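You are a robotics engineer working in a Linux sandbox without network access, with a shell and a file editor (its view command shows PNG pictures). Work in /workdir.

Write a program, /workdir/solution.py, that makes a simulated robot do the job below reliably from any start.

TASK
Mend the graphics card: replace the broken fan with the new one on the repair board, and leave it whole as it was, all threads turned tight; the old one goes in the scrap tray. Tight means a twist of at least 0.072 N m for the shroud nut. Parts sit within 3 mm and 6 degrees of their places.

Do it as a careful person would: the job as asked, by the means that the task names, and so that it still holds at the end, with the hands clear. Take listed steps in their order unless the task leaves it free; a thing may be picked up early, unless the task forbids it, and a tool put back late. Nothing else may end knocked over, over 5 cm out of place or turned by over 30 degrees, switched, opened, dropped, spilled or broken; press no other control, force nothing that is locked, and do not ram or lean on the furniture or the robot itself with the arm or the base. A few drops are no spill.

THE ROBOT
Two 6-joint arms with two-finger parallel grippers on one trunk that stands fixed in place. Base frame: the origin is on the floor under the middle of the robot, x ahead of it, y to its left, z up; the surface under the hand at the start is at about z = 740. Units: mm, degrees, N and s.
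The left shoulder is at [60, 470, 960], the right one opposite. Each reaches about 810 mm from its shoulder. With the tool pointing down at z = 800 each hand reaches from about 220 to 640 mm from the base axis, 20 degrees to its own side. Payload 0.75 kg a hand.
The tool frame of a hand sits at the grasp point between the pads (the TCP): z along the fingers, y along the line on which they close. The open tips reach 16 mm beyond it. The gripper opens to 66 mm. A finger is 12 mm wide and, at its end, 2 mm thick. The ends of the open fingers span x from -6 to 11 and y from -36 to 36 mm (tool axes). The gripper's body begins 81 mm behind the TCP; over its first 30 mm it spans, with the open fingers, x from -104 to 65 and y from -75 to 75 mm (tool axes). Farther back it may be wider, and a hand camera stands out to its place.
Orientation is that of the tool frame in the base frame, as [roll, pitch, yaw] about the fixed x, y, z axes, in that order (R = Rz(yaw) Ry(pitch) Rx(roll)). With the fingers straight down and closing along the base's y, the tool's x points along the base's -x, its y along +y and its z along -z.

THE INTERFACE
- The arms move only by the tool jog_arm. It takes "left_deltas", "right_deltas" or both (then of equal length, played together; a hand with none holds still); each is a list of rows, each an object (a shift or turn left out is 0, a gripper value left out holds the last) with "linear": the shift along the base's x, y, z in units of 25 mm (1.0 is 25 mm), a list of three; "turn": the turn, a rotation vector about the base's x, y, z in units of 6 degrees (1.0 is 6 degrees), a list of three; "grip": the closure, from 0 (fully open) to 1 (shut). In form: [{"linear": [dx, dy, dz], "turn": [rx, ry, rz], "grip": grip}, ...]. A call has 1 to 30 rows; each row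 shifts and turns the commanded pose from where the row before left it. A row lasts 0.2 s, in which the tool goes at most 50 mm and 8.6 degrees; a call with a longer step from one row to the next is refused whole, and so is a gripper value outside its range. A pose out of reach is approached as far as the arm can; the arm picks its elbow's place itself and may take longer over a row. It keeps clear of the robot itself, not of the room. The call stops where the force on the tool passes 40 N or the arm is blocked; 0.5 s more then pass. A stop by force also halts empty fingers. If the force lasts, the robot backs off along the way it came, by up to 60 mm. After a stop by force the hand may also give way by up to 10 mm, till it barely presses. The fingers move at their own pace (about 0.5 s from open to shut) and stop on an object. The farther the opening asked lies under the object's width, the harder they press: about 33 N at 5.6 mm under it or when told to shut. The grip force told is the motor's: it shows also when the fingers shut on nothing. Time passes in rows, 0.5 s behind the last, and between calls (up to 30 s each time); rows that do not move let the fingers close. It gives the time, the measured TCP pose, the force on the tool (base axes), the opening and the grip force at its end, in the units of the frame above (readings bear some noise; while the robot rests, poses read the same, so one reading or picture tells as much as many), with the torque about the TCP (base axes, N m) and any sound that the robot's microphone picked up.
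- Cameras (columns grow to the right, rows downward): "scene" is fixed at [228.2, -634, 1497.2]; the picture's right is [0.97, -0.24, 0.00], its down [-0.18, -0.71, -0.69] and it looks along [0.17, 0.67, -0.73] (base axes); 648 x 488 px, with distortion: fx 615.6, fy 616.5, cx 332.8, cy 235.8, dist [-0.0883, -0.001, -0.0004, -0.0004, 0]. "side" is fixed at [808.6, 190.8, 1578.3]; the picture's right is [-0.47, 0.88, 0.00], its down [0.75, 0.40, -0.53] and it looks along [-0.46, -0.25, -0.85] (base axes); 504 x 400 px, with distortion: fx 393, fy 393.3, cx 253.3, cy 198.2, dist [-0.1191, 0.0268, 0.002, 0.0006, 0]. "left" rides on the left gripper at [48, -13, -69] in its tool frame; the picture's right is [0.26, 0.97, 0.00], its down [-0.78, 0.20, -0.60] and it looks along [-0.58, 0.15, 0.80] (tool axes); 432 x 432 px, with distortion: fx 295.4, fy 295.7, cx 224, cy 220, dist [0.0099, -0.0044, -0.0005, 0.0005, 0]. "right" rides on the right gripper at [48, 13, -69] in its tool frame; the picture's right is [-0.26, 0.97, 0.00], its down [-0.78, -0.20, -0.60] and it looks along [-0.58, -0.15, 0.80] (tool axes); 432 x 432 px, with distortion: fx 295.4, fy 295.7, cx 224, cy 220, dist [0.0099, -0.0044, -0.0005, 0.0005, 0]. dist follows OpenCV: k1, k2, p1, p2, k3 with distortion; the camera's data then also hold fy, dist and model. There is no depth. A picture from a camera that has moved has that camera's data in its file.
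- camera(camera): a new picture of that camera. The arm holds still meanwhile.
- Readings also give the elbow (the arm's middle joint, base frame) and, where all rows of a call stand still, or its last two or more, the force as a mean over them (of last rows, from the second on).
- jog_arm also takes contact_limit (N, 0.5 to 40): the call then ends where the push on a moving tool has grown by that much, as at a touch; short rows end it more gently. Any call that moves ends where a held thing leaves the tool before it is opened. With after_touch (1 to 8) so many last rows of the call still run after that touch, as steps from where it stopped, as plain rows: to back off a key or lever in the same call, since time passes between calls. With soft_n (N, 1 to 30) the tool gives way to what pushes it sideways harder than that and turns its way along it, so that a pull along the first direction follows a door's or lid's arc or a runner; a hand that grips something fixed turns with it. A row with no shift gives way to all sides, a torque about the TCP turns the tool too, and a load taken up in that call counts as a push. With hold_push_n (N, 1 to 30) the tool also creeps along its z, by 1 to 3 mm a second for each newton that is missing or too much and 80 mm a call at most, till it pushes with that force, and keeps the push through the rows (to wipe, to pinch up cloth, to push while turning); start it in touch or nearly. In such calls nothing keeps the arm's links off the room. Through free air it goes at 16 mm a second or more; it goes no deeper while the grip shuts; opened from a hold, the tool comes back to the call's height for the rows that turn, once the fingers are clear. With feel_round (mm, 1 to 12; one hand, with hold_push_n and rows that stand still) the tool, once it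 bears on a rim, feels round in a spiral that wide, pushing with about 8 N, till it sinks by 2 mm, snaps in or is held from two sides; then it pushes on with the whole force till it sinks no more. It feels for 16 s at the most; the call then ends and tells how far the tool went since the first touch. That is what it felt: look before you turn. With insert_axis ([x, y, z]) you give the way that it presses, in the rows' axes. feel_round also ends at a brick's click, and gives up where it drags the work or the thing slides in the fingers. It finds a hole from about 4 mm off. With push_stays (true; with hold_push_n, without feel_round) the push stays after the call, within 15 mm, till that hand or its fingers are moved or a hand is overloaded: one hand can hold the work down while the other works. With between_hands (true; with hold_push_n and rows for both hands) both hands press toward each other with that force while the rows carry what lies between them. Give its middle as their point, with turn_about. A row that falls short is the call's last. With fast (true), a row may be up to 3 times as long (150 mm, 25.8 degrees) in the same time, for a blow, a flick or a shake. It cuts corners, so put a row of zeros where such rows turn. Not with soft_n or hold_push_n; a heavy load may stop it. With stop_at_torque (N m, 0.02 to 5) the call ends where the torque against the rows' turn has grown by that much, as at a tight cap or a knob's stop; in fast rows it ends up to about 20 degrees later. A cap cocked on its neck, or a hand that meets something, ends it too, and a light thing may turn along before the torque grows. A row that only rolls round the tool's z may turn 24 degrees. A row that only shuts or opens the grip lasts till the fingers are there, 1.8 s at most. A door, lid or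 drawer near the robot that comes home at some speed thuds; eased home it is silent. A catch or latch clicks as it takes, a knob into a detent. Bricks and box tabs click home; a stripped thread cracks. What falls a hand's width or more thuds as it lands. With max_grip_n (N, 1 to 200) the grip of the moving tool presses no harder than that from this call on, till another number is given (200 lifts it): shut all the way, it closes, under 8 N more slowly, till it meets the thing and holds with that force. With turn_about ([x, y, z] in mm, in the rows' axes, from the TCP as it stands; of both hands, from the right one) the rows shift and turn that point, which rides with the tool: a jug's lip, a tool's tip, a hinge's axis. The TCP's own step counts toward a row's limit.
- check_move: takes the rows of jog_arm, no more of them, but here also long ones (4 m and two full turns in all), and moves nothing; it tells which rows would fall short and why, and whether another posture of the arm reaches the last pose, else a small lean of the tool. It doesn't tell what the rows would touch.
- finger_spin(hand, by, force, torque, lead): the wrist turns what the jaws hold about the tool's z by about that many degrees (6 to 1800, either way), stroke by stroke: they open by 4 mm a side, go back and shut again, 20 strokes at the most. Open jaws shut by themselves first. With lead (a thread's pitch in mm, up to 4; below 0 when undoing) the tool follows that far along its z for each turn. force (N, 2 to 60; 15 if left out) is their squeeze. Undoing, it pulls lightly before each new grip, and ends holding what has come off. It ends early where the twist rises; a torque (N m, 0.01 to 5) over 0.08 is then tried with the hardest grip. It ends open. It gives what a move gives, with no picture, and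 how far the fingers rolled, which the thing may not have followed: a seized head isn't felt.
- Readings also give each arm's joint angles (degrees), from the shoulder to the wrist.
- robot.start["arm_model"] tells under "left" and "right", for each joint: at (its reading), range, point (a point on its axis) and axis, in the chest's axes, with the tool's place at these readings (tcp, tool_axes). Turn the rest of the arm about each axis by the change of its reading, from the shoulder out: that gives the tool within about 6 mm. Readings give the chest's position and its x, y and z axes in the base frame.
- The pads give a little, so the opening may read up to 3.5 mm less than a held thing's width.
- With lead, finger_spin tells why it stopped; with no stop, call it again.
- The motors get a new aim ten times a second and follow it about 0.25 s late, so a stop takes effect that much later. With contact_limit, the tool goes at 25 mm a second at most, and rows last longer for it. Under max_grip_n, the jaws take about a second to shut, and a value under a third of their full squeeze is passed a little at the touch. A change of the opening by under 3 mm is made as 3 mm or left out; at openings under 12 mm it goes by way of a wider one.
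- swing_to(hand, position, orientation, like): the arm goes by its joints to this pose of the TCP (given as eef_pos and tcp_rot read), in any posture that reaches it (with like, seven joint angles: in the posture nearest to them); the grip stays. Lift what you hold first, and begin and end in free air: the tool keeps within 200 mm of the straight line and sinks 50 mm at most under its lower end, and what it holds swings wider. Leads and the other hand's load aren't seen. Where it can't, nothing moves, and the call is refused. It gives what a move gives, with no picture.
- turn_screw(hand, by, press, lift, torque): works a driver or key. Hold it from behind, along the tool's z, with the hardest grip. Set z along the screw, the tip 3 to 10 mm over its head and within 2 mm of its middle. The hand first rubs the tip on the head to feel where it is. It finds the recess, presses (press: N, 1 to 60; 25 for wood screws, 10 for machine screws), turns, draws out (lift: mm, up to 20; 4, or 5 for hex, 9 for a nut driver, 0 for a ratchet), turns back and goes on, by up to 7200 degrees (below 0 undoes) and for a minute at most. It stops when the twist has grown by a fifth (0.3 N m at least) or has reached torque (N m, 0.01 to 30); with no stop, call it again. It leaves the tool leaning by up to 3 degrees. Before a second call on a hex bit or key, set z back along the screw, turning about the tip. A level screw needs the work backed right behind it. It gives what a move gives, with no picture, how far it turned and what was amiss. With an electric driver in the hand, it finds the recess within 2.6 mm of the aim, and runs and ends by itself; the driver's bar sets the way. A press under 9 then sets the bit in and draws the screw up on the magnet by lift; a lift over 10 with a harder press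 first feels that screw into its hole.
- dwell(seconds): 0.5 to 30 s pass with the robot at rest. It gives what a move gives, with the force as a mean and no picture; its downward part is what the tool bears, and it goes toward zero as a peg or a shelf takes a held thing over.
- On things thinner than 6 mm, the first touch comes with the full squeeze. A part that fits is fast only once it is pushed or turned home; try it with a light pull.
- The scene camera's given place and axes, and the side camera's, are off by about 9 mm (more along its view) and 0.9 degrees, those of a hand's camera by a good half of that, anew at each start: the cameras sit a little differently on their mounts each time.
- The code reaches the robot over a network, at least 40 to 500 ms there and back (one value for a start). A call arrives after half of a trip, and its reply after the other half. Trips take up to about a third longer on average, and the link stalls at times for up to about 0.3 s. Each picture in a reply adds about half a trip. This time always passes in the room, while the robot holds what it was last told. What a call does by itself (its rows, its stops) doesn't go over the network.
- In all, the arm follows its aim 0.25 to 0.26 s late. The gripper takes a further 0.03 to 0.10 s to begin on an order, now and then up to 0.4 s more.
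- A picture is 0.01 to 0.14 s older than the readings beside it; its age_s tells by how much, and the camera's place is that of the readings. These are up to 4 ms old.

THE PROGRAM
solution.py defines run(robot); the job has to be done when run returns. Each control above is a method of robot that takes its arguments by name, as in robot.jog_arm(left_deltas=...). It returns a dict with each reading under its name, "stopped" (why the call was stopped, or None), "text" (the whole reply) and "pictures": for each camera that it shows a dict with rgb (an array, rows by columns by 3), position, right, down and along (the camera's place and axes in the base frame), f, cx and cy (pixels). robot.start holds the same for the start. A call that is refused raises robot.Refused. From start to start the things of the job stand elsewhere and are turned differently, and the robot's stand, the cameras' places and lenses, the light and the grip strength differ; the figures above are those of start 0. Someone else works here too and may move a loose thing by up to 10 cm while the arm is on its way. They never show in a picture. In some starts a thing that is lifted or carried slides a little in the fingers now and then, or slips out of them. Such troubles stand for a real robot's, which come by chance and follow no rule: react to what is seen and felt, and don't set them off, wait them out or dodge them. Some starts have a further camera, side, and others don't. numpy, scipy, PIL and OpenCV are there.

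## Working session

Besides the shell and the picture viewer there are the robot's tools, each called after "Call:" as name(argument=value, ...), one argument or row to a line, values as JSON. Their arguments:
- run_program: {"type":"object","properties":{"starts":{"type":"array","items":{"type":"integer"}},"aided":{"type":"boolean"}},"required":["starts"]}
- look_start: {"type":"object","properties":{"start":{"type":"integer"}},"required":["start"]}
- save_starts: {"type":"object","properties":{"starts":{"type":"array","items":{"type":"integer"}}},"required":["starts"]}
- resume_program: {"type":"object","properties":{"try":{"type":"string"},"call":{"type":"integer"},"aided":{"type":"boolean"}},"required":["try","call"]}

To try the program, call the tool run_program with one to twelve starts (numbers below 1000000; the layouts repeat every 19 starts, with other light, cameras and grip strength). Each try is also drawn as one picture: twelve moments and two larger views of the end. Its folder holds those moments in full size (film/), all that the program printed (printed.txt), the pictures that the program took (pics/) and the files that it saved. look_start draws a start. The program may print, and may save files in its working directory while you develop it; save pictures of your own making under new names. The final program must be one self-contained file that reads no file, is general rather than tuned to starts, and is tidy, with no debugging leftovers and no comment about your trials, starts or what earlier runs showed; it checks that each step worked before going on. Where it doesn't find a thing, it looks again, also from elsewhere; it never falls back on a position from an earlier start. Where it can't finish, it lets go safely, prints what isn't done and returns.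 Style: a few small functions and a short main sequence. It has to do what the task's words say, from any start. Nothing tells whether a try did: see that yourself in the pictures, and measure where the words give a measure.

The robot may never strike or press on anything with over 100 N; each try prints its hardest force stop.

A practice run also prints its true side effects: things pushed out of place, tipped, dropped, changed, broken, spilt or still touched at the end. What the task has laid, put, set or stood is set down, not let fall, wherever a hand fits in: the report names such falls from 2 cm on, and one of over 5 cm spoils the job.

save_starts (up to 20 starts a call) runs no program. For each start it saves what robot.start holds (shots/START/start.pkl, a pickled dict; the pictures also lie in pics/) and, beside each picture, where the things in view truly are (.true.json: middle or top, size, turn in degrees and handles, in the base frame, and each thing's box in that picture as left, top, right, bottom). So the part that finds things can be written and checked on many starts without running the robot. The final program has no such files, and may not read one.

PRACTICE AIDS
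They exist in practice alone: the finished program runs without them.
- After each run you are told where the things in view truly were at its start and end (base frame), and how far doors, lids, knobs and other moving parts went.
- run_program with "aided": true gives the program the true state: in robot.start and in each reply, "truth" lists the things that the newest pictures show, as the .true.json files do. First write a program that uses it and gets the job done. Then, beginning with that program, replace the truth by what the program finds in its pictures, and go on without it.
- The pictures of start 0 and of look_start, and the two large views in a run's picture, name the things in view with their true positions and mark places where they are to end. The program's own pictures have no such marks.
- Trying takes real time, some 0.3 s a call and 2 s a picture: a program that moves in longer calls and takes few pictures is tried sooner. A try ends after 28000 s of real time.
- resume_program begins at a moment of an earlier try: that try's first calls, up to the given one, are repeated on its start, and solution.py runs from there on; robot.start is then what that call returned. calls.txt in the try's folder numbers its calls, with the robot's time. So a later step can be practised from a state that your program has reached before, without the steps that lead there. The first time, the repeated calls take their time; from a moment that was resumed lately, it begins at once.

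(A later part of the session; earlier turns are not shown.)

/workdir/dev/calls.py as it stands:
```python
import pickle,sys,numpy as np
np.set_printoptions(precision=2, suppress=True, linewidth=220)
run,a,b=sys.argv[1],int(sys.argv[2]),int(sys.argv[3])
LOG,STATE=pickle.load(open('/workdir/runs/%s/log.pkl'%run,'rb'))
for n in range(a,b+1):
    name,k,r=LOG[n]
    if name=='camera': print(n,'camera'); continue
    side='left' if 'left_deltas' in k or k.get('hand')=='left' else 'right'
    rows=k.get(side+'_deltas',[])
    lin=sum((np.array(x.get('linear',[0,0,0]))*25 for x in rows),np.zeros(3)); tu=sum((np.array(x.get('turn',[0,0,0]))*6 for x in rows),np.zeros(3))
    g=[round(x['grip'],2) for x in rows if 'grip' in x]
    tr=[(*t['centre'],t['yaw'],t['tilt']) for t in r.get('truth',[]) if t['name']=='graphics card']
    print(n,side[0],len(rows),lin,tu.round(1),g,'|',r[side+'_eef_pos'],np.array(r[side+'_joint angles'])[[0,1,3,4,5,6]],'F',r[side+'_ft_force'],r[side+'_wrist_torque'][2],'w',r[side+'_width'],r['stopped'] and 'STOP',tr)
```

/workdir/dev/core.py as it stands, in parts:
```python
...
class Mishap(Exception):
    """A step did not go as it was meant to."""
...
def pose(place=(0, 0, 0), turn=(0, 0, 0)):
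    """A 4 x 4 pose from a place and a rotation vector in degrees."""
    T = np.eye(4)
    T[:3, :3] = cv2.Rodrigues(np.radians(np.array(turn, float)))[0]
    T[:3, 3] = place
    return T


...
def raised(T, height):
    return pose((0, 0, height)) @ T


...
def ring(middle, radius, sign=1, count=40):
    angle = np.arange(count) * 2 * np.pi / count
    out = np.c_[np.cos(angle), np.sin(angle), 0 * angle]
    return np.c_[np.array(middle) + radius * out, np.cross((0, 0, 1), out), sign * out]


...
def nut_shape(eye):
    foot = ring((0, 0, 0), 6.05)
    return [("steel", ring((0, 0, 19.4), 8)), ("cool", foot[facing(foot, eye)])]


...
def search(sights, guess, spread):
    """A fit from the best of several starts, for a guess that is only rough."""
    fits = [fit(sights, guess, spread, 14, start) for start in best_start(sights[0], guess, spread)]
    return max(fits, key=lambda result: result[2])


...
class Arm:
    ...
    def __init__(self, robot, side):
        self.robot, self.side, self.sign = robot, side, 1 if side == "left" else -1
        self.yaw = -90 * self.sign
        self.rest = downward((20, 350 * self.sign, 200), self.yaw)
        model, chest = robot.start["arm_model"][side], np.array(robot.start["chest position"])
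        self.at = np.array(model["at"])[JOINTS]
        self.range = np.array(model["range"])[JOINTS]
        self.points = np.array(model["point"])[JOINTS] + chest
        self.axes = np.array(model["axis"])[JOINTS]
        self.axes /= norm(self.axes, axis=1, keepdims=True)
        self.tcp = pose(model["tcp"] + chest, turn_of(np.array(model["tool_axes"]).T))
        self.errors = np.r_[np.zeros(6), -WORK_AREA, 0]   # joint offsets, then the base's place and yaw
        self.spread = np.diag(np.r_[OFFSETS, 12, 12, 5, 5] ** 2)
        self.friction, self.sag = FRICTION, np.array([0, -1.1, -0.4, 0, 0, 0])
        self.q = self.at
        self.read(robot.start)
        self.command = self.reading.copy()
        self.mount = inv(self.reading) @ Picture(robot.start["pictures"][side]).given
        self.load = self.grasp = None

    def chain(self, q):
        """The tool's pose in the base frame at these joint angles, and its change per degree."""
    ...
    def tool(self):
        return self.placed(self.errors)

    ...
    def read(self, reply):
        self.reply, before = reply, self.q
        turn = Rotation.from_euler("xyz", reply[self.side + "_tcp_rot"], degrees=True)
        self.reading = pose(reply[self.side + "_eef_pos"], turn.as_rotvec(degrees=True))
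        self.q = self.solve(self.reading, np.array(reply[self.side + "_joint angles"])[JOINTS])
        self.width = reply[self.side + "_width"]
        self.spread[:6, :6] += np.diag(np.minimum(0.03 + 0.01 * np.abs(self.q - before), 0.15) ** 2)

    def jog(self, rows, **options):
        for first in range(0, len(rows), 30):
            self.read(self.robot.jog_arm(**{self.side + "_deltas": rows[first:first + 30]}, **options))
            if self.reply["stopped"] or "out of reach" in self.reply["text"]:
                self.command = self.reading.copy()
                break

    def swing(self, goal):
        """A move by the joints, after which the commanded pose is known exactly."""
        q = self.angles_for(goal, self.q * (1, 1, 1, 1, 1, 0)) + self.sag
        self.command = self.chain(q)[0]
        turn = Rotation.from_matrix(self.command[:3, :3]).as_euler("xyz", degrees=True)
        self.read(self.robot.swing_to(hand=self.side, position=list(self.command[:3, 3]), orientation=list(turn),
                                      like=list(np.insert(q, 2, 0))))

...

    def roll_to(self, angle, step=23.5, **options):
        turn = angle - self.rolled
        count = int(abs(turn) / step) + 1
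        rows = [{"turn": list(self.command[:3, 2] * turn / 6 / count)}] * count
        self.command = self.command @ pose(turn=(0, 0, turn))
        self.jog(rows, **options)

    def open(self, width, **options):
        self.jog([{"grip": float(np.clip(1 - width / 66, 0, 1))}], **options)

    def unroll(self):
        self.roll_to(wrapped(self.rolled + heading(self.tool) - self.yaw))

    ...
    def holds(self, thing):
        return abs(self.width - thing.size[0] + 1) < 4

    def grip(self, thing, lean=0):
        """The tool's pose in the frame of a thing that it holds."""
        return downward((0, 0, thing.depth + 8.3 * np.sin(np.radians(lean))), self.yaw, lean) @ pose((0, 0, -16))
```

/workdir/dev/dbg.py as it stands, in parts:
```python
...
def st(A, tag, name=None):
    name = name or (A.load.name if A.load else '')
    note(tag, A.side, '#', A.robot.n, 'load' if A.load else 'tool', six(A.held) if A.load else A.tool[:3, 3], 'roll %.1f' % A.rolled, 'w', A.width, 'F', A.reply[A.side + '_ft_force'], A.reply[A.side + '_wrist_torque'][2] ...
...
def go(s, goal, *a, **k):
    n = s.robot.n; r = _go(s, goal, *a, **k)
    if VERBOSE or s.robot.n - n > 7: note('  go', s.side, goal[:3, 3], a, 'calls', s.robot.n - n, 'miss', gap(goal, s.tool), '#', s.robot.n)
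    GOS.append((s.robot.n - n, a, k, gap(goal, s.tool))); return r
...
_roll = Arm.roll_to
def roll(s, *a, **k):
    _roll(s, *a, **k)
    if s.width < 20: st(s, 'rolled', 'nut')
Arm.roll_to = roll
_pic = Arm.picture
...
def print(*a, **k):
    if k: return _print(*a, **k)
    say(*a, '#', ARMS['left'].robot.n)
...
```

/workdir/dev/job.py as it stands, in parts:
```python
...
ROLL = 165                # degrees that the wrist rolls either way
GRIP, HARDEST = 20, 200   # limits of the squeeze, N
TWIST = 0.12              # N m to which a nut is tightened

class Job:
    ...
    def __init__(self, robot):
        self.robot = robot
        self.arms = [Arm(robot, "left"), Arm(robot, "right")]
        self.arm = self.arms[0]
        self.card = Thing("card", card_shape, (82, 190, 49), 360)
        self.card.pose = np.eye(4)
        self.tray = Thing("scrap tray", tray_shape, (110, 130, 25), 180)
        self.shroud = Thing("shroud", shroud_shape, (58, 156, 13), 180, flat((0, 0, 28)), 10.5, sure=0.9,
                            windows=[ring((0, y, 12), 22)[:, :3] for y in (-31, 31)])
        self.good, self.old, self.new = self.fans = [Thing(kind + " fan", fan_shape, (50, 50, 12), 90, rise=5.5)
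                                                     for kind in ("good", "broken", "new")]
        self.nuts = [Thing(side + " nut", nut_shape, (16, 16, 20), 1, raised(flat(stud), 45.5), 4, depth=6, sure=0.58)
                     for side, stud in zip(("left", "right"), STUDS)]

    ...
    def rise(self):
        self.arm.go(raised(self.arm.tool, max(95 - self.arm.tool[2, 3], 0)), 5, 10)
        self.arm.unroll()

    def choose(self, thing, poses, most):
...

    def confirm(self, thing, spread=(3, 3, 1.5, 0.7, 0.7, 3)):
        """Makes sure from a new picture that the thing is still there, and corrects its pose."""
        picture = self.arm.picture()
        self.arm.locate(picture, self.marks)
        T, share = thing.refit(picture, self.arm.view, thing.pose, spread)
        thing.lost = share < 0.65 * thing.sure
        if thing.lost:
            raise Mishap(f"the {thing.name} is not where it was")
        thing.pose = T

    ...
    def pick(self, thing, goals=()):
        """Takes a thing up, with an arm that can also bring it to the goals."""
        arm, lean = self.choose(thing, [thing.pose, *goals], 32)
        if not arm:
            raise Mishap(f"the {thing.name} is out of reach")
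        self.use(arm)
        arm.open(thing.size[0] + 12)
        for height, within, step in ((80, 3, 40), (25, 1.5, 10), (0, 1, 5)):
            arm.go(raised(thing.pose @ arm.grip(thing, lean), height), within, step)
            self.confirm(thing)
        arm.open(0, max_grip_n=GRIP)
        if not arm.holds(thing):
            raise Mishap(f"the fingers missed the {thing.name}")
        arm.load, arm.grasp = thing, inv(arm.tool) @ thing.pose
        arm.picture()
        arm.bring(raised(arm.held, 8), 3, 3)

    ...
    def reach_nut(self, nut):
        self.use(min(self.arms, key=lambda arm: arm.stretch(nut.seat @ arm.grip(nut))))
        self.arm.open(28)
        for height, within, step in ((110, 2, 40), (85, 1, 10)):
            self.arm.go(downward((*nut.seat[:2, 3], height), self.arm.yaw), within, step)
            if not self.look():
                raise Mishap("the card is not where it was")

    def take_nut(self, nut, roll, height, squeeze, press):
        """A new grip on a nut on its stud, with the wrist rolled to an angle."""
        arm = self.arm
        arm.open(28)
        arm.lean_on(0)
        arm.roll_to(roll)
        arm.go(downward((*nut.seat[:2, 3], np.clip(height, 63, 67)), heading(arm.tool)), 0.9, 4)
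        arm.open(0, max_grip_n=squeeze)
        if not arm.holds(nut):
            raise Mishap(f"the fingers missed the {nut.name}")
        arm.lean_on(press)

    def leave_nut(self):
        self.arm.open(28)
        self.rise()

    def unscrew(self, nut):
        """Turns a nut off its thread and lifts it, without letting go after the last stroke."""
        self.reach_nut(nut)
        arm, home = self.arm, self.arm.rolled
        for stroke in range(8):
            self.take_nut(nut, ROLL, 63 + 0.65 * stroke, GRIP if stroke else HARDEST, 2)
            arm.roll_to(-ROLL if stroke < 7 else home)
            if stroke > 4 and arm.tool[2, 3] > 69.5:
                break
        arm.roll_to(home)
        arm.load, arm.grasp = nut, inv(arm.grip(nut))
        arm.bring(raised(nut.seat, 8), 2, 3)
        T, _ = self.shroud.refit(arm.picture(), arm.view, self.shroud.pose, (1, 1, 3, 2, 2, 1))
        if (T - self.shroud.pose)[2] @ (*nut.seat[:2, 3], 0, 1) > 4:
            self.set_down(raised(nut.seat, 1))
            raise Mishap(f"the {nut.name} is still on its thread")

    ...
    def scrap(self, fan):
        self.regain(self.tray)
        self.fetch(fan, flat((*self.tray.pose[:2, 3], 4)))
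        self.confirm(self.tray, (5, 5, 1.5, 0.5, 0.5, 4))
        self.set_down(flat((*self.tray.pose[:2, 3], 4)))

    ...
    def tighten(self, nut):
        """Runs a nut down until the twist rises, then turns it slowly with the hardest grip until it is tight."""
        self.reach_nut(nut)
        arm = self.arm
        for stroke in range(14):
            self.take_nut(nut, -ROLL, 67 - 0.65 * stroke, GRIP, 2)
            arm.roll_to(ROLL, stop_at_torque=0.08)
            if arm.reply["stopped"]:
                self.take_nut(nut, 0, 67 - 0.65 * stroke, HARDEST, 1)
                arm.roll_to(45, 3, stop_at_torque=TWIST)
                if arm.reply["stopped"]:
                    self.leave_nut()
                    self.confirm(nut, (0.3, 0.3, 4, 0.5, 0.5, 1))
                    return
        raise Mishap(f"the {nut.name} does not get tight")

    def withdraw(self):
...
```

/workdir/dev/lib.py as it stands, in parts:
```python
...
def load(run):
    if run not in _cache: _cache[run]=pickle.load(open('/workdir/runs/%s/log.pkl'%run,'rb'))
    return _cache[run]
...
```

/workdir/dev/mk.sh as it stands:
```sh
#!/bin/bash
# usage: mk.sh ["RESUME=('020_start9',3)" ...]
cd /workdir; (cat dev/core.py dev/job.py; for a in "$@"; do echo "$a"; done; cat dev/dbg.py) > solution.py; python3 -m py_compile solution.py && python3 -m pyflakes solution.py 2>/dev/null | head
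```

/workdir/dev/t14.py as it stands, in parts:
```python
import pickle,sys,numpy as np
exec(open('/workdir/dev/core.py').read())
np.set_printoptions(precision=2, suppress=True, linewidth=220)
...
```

View /workdir/dev/o.png

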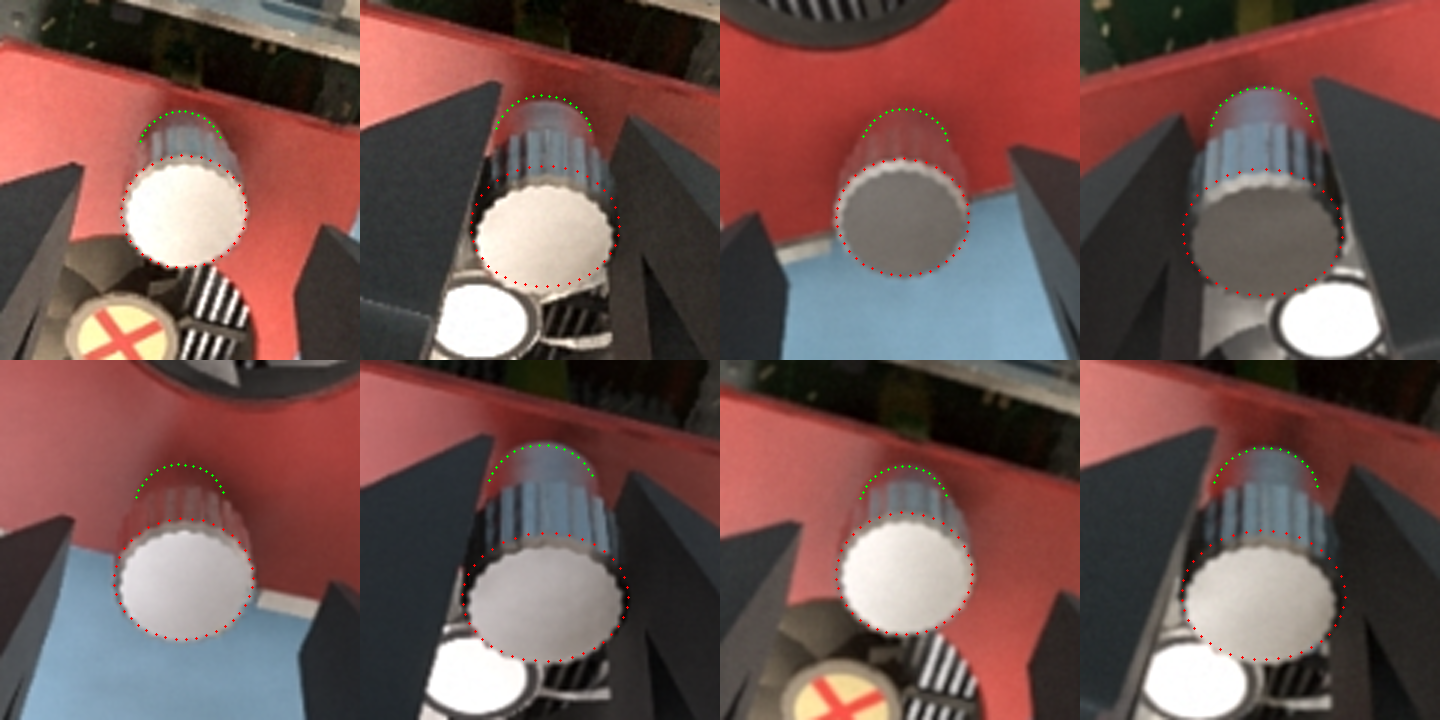

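```bash
cd /workdir && sed -n '/STEP 10/,$p' runs/021_start11/log.txt | cut -c1-220 | head -24; ls runs/021_start11/n04[789]* runs/021_start11/n05[01]*; ls runs/020_start4/n02*; cat dev/mont.py; cat dev/crop.py; python3 dev/calls.py 021_start11 476 484 | cut -c1-150
```

```text
STEP 10 install right nut # 475 t 632.3 cpu 27
  locate right # 479 True 143 0.97 1 jump [ 0.76  0.14 -0.1  -0.06 -0.    0.14]
  refit right nut # 479 0.70 by [ 0.8  -0.64  0.2   0.08  0.02 -0.  ] at [   0.72 -131.06   -0.98] [(293, 41, 799, -176, 0), (293, -159, 758, -108, 0)]
  locate right # 482 True 125 0.99 1 jump [ 0.46 -0.47  0.16  0.05 -0.02 -0.02]
  refit right nut # 482 0.00 by [ 0.  0. -0. -0. -0.  0.] at [   0.72 -131.06   -0.98] [(293, 41, 799, -176, 0), (209, -163, 756, -75, 90)]
the right nut is not where it was # 482
  refit right nut # 507 0.47 by [ 0.94  1.61 -2.21 -0.95  0.18  0.  ] at [ -83.06 -125.39   -2.21] [(293, 41, 799, -176, 0), (209, -163, 756, -75, 90)]
  refit right nut # 509 0.34 by [-1.25 -0.67  1.15 -0.55 -0.09 -0.  ] at [ -84.3  -126.04   -1.05] [(293, 41, 799, -176, 0), (209, -163, 756, -75, 90)]
the right nut is nowhere to be seen # 512
  refit right nut # 538 0.45 by [-1.78  0.03 -0.48  0.05 -0.33 -0.  ] at [ 35.22 -82.97  -0.48] [(293, 41, 799, -176, 0), (209, -163, 756, -75, 90)]
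  refit right nut # 538 0.46 by [-0.96 -0.28  0.68  0.12  0.   -0.  ] at [-71.96 -85.28  26.68] [(293, 41, 799, -176, 0), (209, -163, 756, -75, 90)]
  refit right nut # 541 0.47 by [-0.24 -0.14  0.8  -0.6   0.07  0.  ] at [-71.24 -68.14  26.8 ] [(293, 41, 799, -176, 0), (209, -163, 756, -75, 90)]
  refit right nut # 543 0.34 by [ -6.42 -10.79   7.91   0.74  -0.85  -0.01] at [-77.65 -78.85  34.83] [(293, 41, 799, -176, 0), (209, -163, 756, -75, 90)]
the right nut is nowhere to be seen # 543
  refit right nut # 559 0.47 by [-0.11 -0.3  -0.09  0.11 -0.06  0.  ] at [ -81.11 -140.3    -0.09] [(293, 41, 799, -176, 0), (209, -163, 756, -75, 90)]
  refit right nut # 561 0.41 by [-1.06 -1.26 -0.73 -0.15 -0.06  0.  ] at [ -82.17 -141.56   -0.82] [(293, 41, 799, -176, 0), (209, -163, 756, -75, 90)]
  refit right nut # 571 0.46 by [-1.46 -0.29  1.06 -0.24 -0.07 -0.  ] at [ -82.46 -122.29    1.06] [(293, 41, 799, -176, 0), (209, -163, 756, -75, 90)]
  refit right nut # 571 0.47 by [-0.28 -0.33  0.5   0.11  0.29 -0.  ] at [-72.28 -87.33  26.5 ] [(293, 41, 799, -176, 0), (209, -163, 756, -75, 90)]
  refit right nut # 573 0.36 by [-7.03 -1.66  2.08  0.2  -0.36 -0.  ] at [-79.31 -89.    28.61] [(293, 41, 799, -176, 0), (209, -163, 756, -75, 90)]
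  refit right nut # 576 0.46 by [ 0.98 -0.06  0.29 -0.52  0.1  -0.  ] at [-70.02 -66.06  26.29] [(293, 41, 799, -176, 0), (209, -163, 756, -75, 90)]
the right nut is nowhere to be seen # 576
  refit right nut # 605 0.47 by [-0.86 -0.18  0.81 -0.47 -0.04 -0.  ] at [ -80.86 -117.18    0.81] [(293, 41, 799, -176, 0), (209, -163, 756, -75, 90)]
  refit right nut # 607 0.41 by [ 0.73 -2.88  1.64  0.64  0.27  0.  ] at [ -80.13 -120.04    2.47] [(293, 41, 799, -176, 0), (209, -163, 756, -75, 90)]
  refit right nut # 605 0.46 by [-0.16 -0.24  0.54 -0.03  0.43 -0.  ] at [-71.16 -68.24  26.54] [(293, 41, 799, -176, 0), (209, -163, 756, -75, 90)]
runs/021_start11/n0475.jpg
runs/021_start11/n0479.jpg
runs/021_start11/n0482.jpg
runs/021_start11/n0488.jpg
runs/021_start11/n0491.jpg
runs/021_start11/n0494.jpg
runs/021_start11/n0497.jpg
runs/021_start11/n0500.jpg
runs/021_start11/n0503.jpg
runs/021_start11/n0507.jpg
runs/021_start11/n0509.jpg
runs/021_start11/n0512.jpg
runs/021_start11/n0519.jpg
runs/020_start4/n0211.jpg
runs/020_start4/n0217.jpg
runs/020_start4/n0220.jpg
runs/020_start4/n0224.jpg
runs/020_start4/n0227.jpg
runs/020_start4/n0231.jpg
runs/020_start4/n0235.jpg
runs/020_start4/n0239.jpg
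runs/020_start4/n0242.jpg
runs/020_start4/n0245.jpg
runs/020_start4/n0251.jpg
runs/020_start4/n0254.jpg
runs/020_start4/n0259.jpg
runs/020_start4/n0262.jpg
runs/020_start4/n0266.jpg
runs/020_start4/n0270.jpg
runs/020_start4/n0274.jpg
runs/020_start4/n0277.jpg
runs/020_start4/n0279.jpg
runs/020_start4/n0285.jpg
runs/020_start4/n0288.jpg
runs/020_start4/n0292.jpg
runs/020_start4/n0295.jpg
runs/020_start4/n0299.jpg
import sys,glob
from PIL import Image, ImageDraw
def mont(files,out,cols=3,scale=1.5):
    ims=[Image.open(f).convert('RGB') for f in files]
    w=int(max(i.size[0] for i in ims)*scale);h=int(max(i.size[1] for i in ims)*scale)
    W=Image.new('RGB',(w*cols,h*((len(ims)+cols-1)//cols)))
    for i,(im,f) in enumerate(zip(ims,files)):
        im=im.resize((int(im.size[0]*scale),int(im.size[1]*scale)),Image.BICUBIC)
        ImageDraw.Draw(im).text((3,3),f.split('/')[-1],fill=(255,0,255))
        W.paste(im,((i%cols)*w,(i//cols)*h))
    W.save(out)
if __name__=='__main__':
    mont(sys.argv[4:],sys.argv[1],int(sys.argv[2]),float(sys.argv[3]))
import sys
from PIL import Image
# out, scale, then file:x0,y0,x1,y1
sc=float(sys.argv[2]); ims=[]
for a in sys.argv[3:]:
    f,b=a.split(':'); b=list(map(int,b.split(','))); im=Image.open(f).convert('RGB').crop(b); ims.append(im.resize((int(im.size[0]*sc),int(im.size[1]*sc)),Image.BICUBIC))
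cols=min(len(ims),3 if len(ims)!=4 else 2); w=max(i.size[0] for i in ims);h=max(i.size[1] for i in ims)
W=Image.new('RGB',(w*cols,h*((len(ims)+cols-1)//cols)))
for i,im in enumerate(ims): W.paste(im,((i%cols)*w,(i//cols)*h))
W.save(sys.argv[1])
476 l 9 [ 11.28 287.21  90.9 ] [ 0.9  0.9 -0.1] [] | [315.9, 326.8, 950.2] [ 29.4  -8.1 120.8  -0.3  67.3 -67.3] F [5.8, -2.7, -1.5] -0.04 w 28.5 None
477 r 1 [0. 0. 0.] [0. 0. 0.] [0.58] | [314.5, -375.0, 951.6] [ 21.8 -13.7 126.2  -2.   65.3 -67.1] F [1.5, -0.3, 0.8] -0.01 w 28.5 None [(289.0, -27.
478 r 8 [ -19.51  228.36 -107.81] [1.4 2.1 0.7] [] | [293.4, -151.9, 843.4] [ 54.1  18.9 108.3  -1.   52.3 -35.9] F [-3.3, -5.1, 1.6] 0.02 w 28.5 None
479 camera
480 r 7 [ -3.71  -2.93 -53.97] [0.  0.3 0.2] [] | [293.4, -149.5, 791.9] [ 54.2  25.5 109.9  -0.6  43.7 -36.1] F [1.2, 1.5, 3.1] 0.03 w 28.5 None [(28
481 r 2 [0.87 0.47 8.94] [ 1.  -1.1  0.2] [] | [291.2, -152.1, 790.6] [ 54.2  25.2 110.8  -0.6  43.1 -36.2] F [4.4, 6.1, -4.3] -0.05 w 28.5 None [(289
482 camera
483 r 1 [0. 0. 0.] [0. 0. 0.] [0.36] | [291.5, -151.9, 791.0] [ 54.2  25.1 110.9  -0.6  42.9 -36.1] F [3.0, 4.6, -4.6] -0.02 w 42.6 None [(289.0, -27.
484 r 7 [ 2.85  0.61 53.24] [ 0.3 -0.4 -0.3] [] | [291.7, -152.0, 840.8] [ 54.1  18.8 109.1  -0.6  51.1 -36.2] F [0.2, 0.4, -6.1] -0.03 w 42.6 None [(
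```

```bash
cd /workdir && python3 dev/mont.py dev/o.png 3 1.1 runs/021_start11/n0479.jpg runs/021_start11/n0482.jpg runs/021_start11/n0488.jpg runs/021_start11/n0509.jpg runs/021_start11/n0561.jpg runs/020_start4/n0211.jpg; python3 - <<'EOF'
import pickle
LOG,STATE=pickle.load(open('/workdir/runs/021_start11/log.pkl','rb'))
for n in range(476,484): print(n, LOG[n][2].get('time'), [(t['centre'],t['yaw'],t['tilt']) for t in LOG[n][2]['truth'] if t['name']=='shroud nut'])
EOF
```

```text
476 634.8 [([293.0, 41.0, 799.0], -176.0, 0), ([293.0, -159.0, 758.0], -108.0, 0)]
477 636.4 [([293.0, 41.0, 799.0], -176.0, 0), ([293.0, -159.0, 758.0], -108.0, 0)]
478 638.5 [([293.0, 41.0, 799.0], -176.0, 0), ([293.0, -159.0, 758.0], -108.0, 0)]
479 None [([293.0, 41.0, 799.0], -176.0, 0), ([293.0, -159.0, 758.0], -108.0, 0)]
480 640.6 [([293.0, 41.0, 799.0], -176.0, 0), ([209.0, -163.0, 756.0], -75.0, 90)]
481 641.6 [([293.0, 41.0, 799.0], -176.0, 0), ([209.0, -163.0, 756.0], -75.0, 90)]
482 None [([293.0, 41.0, 799.0], -176.0, 0), ([209.0, -163.0, 756.0], -75.0, 90)]
483 642.9 [([293.0, 41.0, 799.0], -176.0, 0), ([209.0, -163.0, 756.0], -75.0, 90)]
```

View /workdir/dev/o.png

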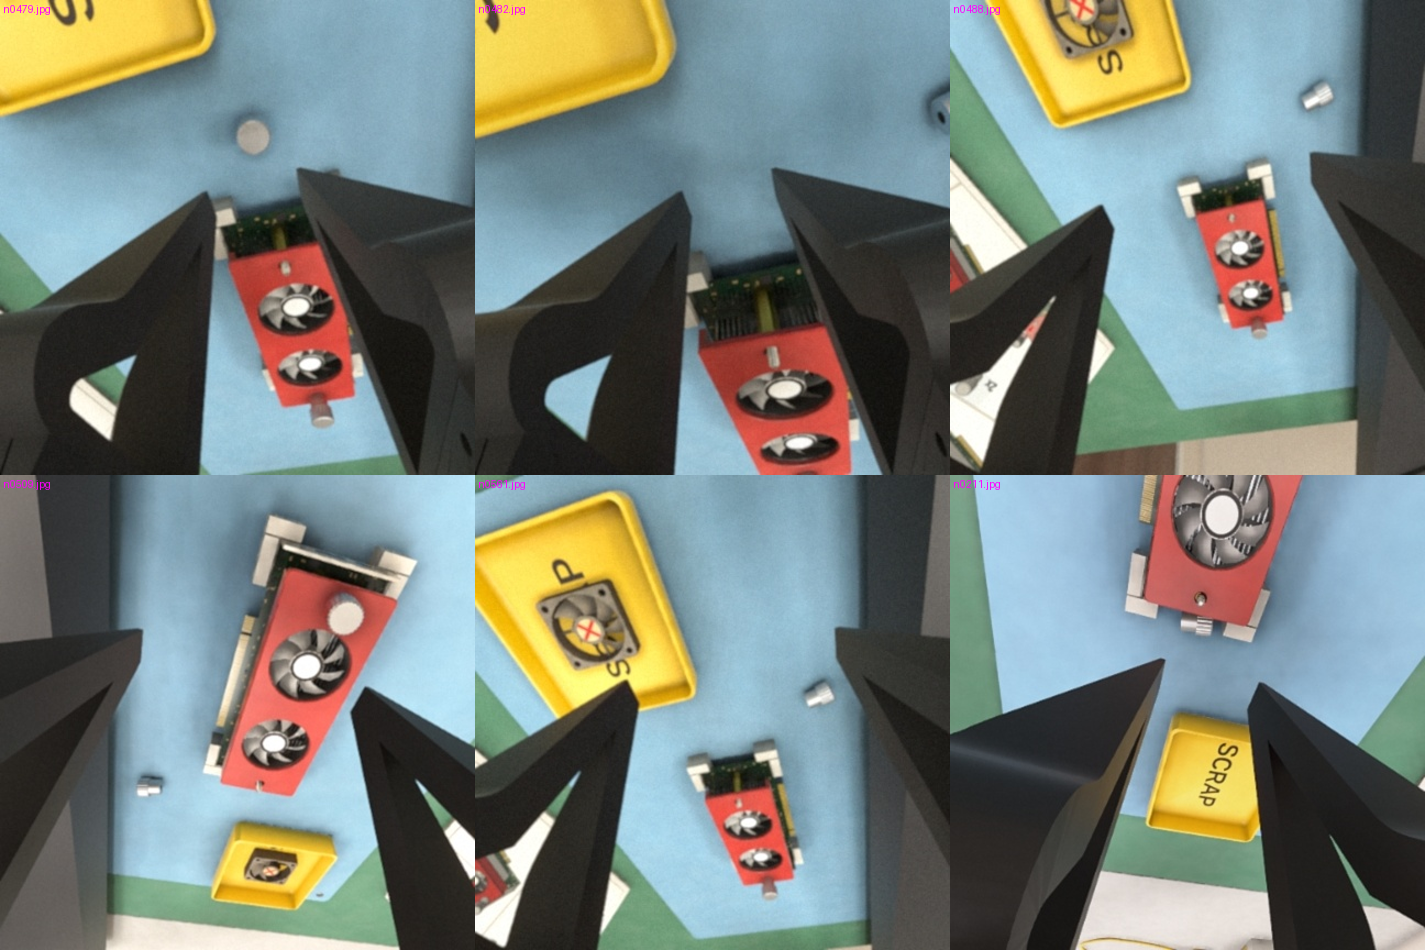

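```bash
cd /workdir && cp dev/core.py dev/core_v3.py && cp dev/job.py dev/job_v3.py && python3 - <<'EOF'
import re
c=open('dev/core.py').read(); j=open('dev/job.py').read()
def rep(s,a,b):
    assert s.count(a)==1,(a,s.count(a)); return s.replace(a,b)
c=rep(c,'ring((0, 0, 19.4), 8))','ring((0, 0, 19.4), 8.12))')
c=rep(c,'''                self.command = self.reading.copy()
                break
''','''                self.command, self.halted = self.chain(self.q + self.sag)[0], True
                break
''')
c=rep(c,'''        self.command = self.reading.copy()
        self.mount''','''        self.command, self.halted = self.reading.copy(), False   # after a halt the command is only roughly known
        self.mount''')
c=rep(c,'''        self.command = self.chain(q)[0]
        turn = Rot''','''        self.command, self.halted = self.chain(q)[0], False
        turn = Rot''')
c=rep(c,'''    def roll_to(self, angle, step=23.5, **options):
        turn''','''    def roll_to(self, angle, step=23.5, **options):
        """Rolls the wrist, and tells whether a rising twist ended that."""
        turn''')
c=rep(c,'''        self.jog(rows, **options)

    def open''','''        self.jog(rows, **options)
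        if self.reply["stopped"] and "torque" not in self.reply["stopped"]:
            raise Mishap(f"the {self.side} wrist was stopped: {self.reply['stopped']}")
        return bool(self.reply["stopped"])

    def open''')
j=rep(j,'''        self.arm.go(raised(self.arm.tool, max(95 - self.arm.tool[2, 3], 0)), 5, 10)
        self.arm.unroll()
''','''        arm = self.arm
        arm.go(raised(arm.tool, max(95 - arm.tool[2, 3], 0)), 5, 10)
        if arm.halted:
            arm.swing(raised(arm.tool, 10))
        arm.unroll()
''')
j=rep(j,'TWIST = 0.12 ','TWIST = 0.1  ')
j=rep(j,'''        """Runs a nut down until the twist rises, then turns it slowly with the hardest grip until it is tight."""
        self.reach_nut(nut)
        arm = self.arm
        for stroke in range(14):
            self.take_nut(nut, -ROLL, 67 - 0.65 * stroke, GRIP, 2)
            arm.roll_to(ROLL, stop_at_torque=0.08)
            if arm.reply["stopped"]:
                self.take_nut(nut, 0, 67 - 0.65 * stroke, HARDEST, 1)
                arm.roll_to(45, 3, stop_at_torque=TWIST)
                if arm.reply["stopped"]:
                    self.leave_nut()
                    self.confirm(nut, (0.3, 0.3, 4, 0.5, 0.5, 1))
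                    return
        raise Mishap(f"the {nut.name} does not get tight")
''','''        """Runs a nut down until the twist rises; then a slow turn with a new grip has to meet the full twist."""
        self.reach_nut(nut)
        arm = self.arm
        for stroke in range(12):
            self.take_nut(nut, -ROLL, 67 - 0.55 * stroke, 3)
            if arm.roll_to(ROLL - 32, 10, stop_at_torque=0.8 * TWIST):
                break
        arm.open(22)
        arm.open(0)
        tight = arm.holds(nut) and arm.roll_to(arm.rolled + 30, 2, stop_at_torque=TWIST)
        arm.open(28)
        self.rise()
        self.confirm(nut, (0.3, 0.3, 4, 0.5, 0.5, 1))
        if not tight or nut.pose[2, 3] > 43.3:
            raise Mishap(f"the {nut.name} is not tight")
''')
j=rep(j,'''    def leave_nut(self):
        self.arm.open(28)
        self.rise()

''','')
j=rep(j,'height, squeeze, press):','height, press):')
j=rep(j,'max_grip_n=squeeze','max_grip_n=HARDEST')
j=rep(j,'63 + 0.65 * stroke, GRIP if stroke else HARDEST, 2)','63 + 0.65 * stroke, 2)')
j=rep(j,'''        for height, within, step in ((80, 3, 40), (25, 1.5, 10), (0, 1, 5)):
            arm.go(raised(thing.pose @ arm.grip(thing, lean), height), within, step)
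            self.confirm(thing)
''','''        for height, within, step, doubt in ((80, 3, 40, 7), (25, 1.5, 10, 3), (0, 1, 5, 3)):
            arm.go(raised(thing.pose @ arm.grip(thing, lean), height), within, step)
            self.confirm(thing, (doubt, doubt, 1.5, 0.7, 0.7, 3))
''')
j=rep(j,'def confirm(self, thing, spread=(3, 3, 1.5, 0.7, 0.7, 3)):','def confirm(self, thing, spread):')
j=rep(j,'self.confirm(self.tray, (5, 5,','self.confirm(self.tray, (7, 7,')
j=rep(j,'(50, 50, 12), 90, rise=5.5)','(50, 50, 12), 90, rise=5.5, sure=0.72)')
open('dev/core.py','w').write(c); open('dev/job.py','w').write(j)
d=open('dev/dbg.py').read()
d=rep(d,'''    _roll(s, *a, **k)
    if s.width < 20: st(s, 'rolled', 'nut')
''','''    r = _roll(s, *a, **k)
    if s.width < 20: st(s, 'rolled', 'nut')
    return r
''')
open('dev/dbg.py','w').write(d)
EOF
python3 dev/t14.py | awk '{print}' | python3 -c "
import sys,re,numpy as np
v=np.array([[float(x) for x in re.search(r'\[(.*)\]',l).group(1).split()] for l in sys.stdin]); print(v.mean(0),v.std(0))"; dev/mk.sh
```

```text
[0.20925 0.1255  0.5705 ] [0.41907271 0.57891688 0.74669924]
```

```bash
cd /workdir && sed -i 's/19.4), 8.12))/19.4), 8.16))/' dev/core.py && dev/mk.sh
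```

```text
(no output)
```

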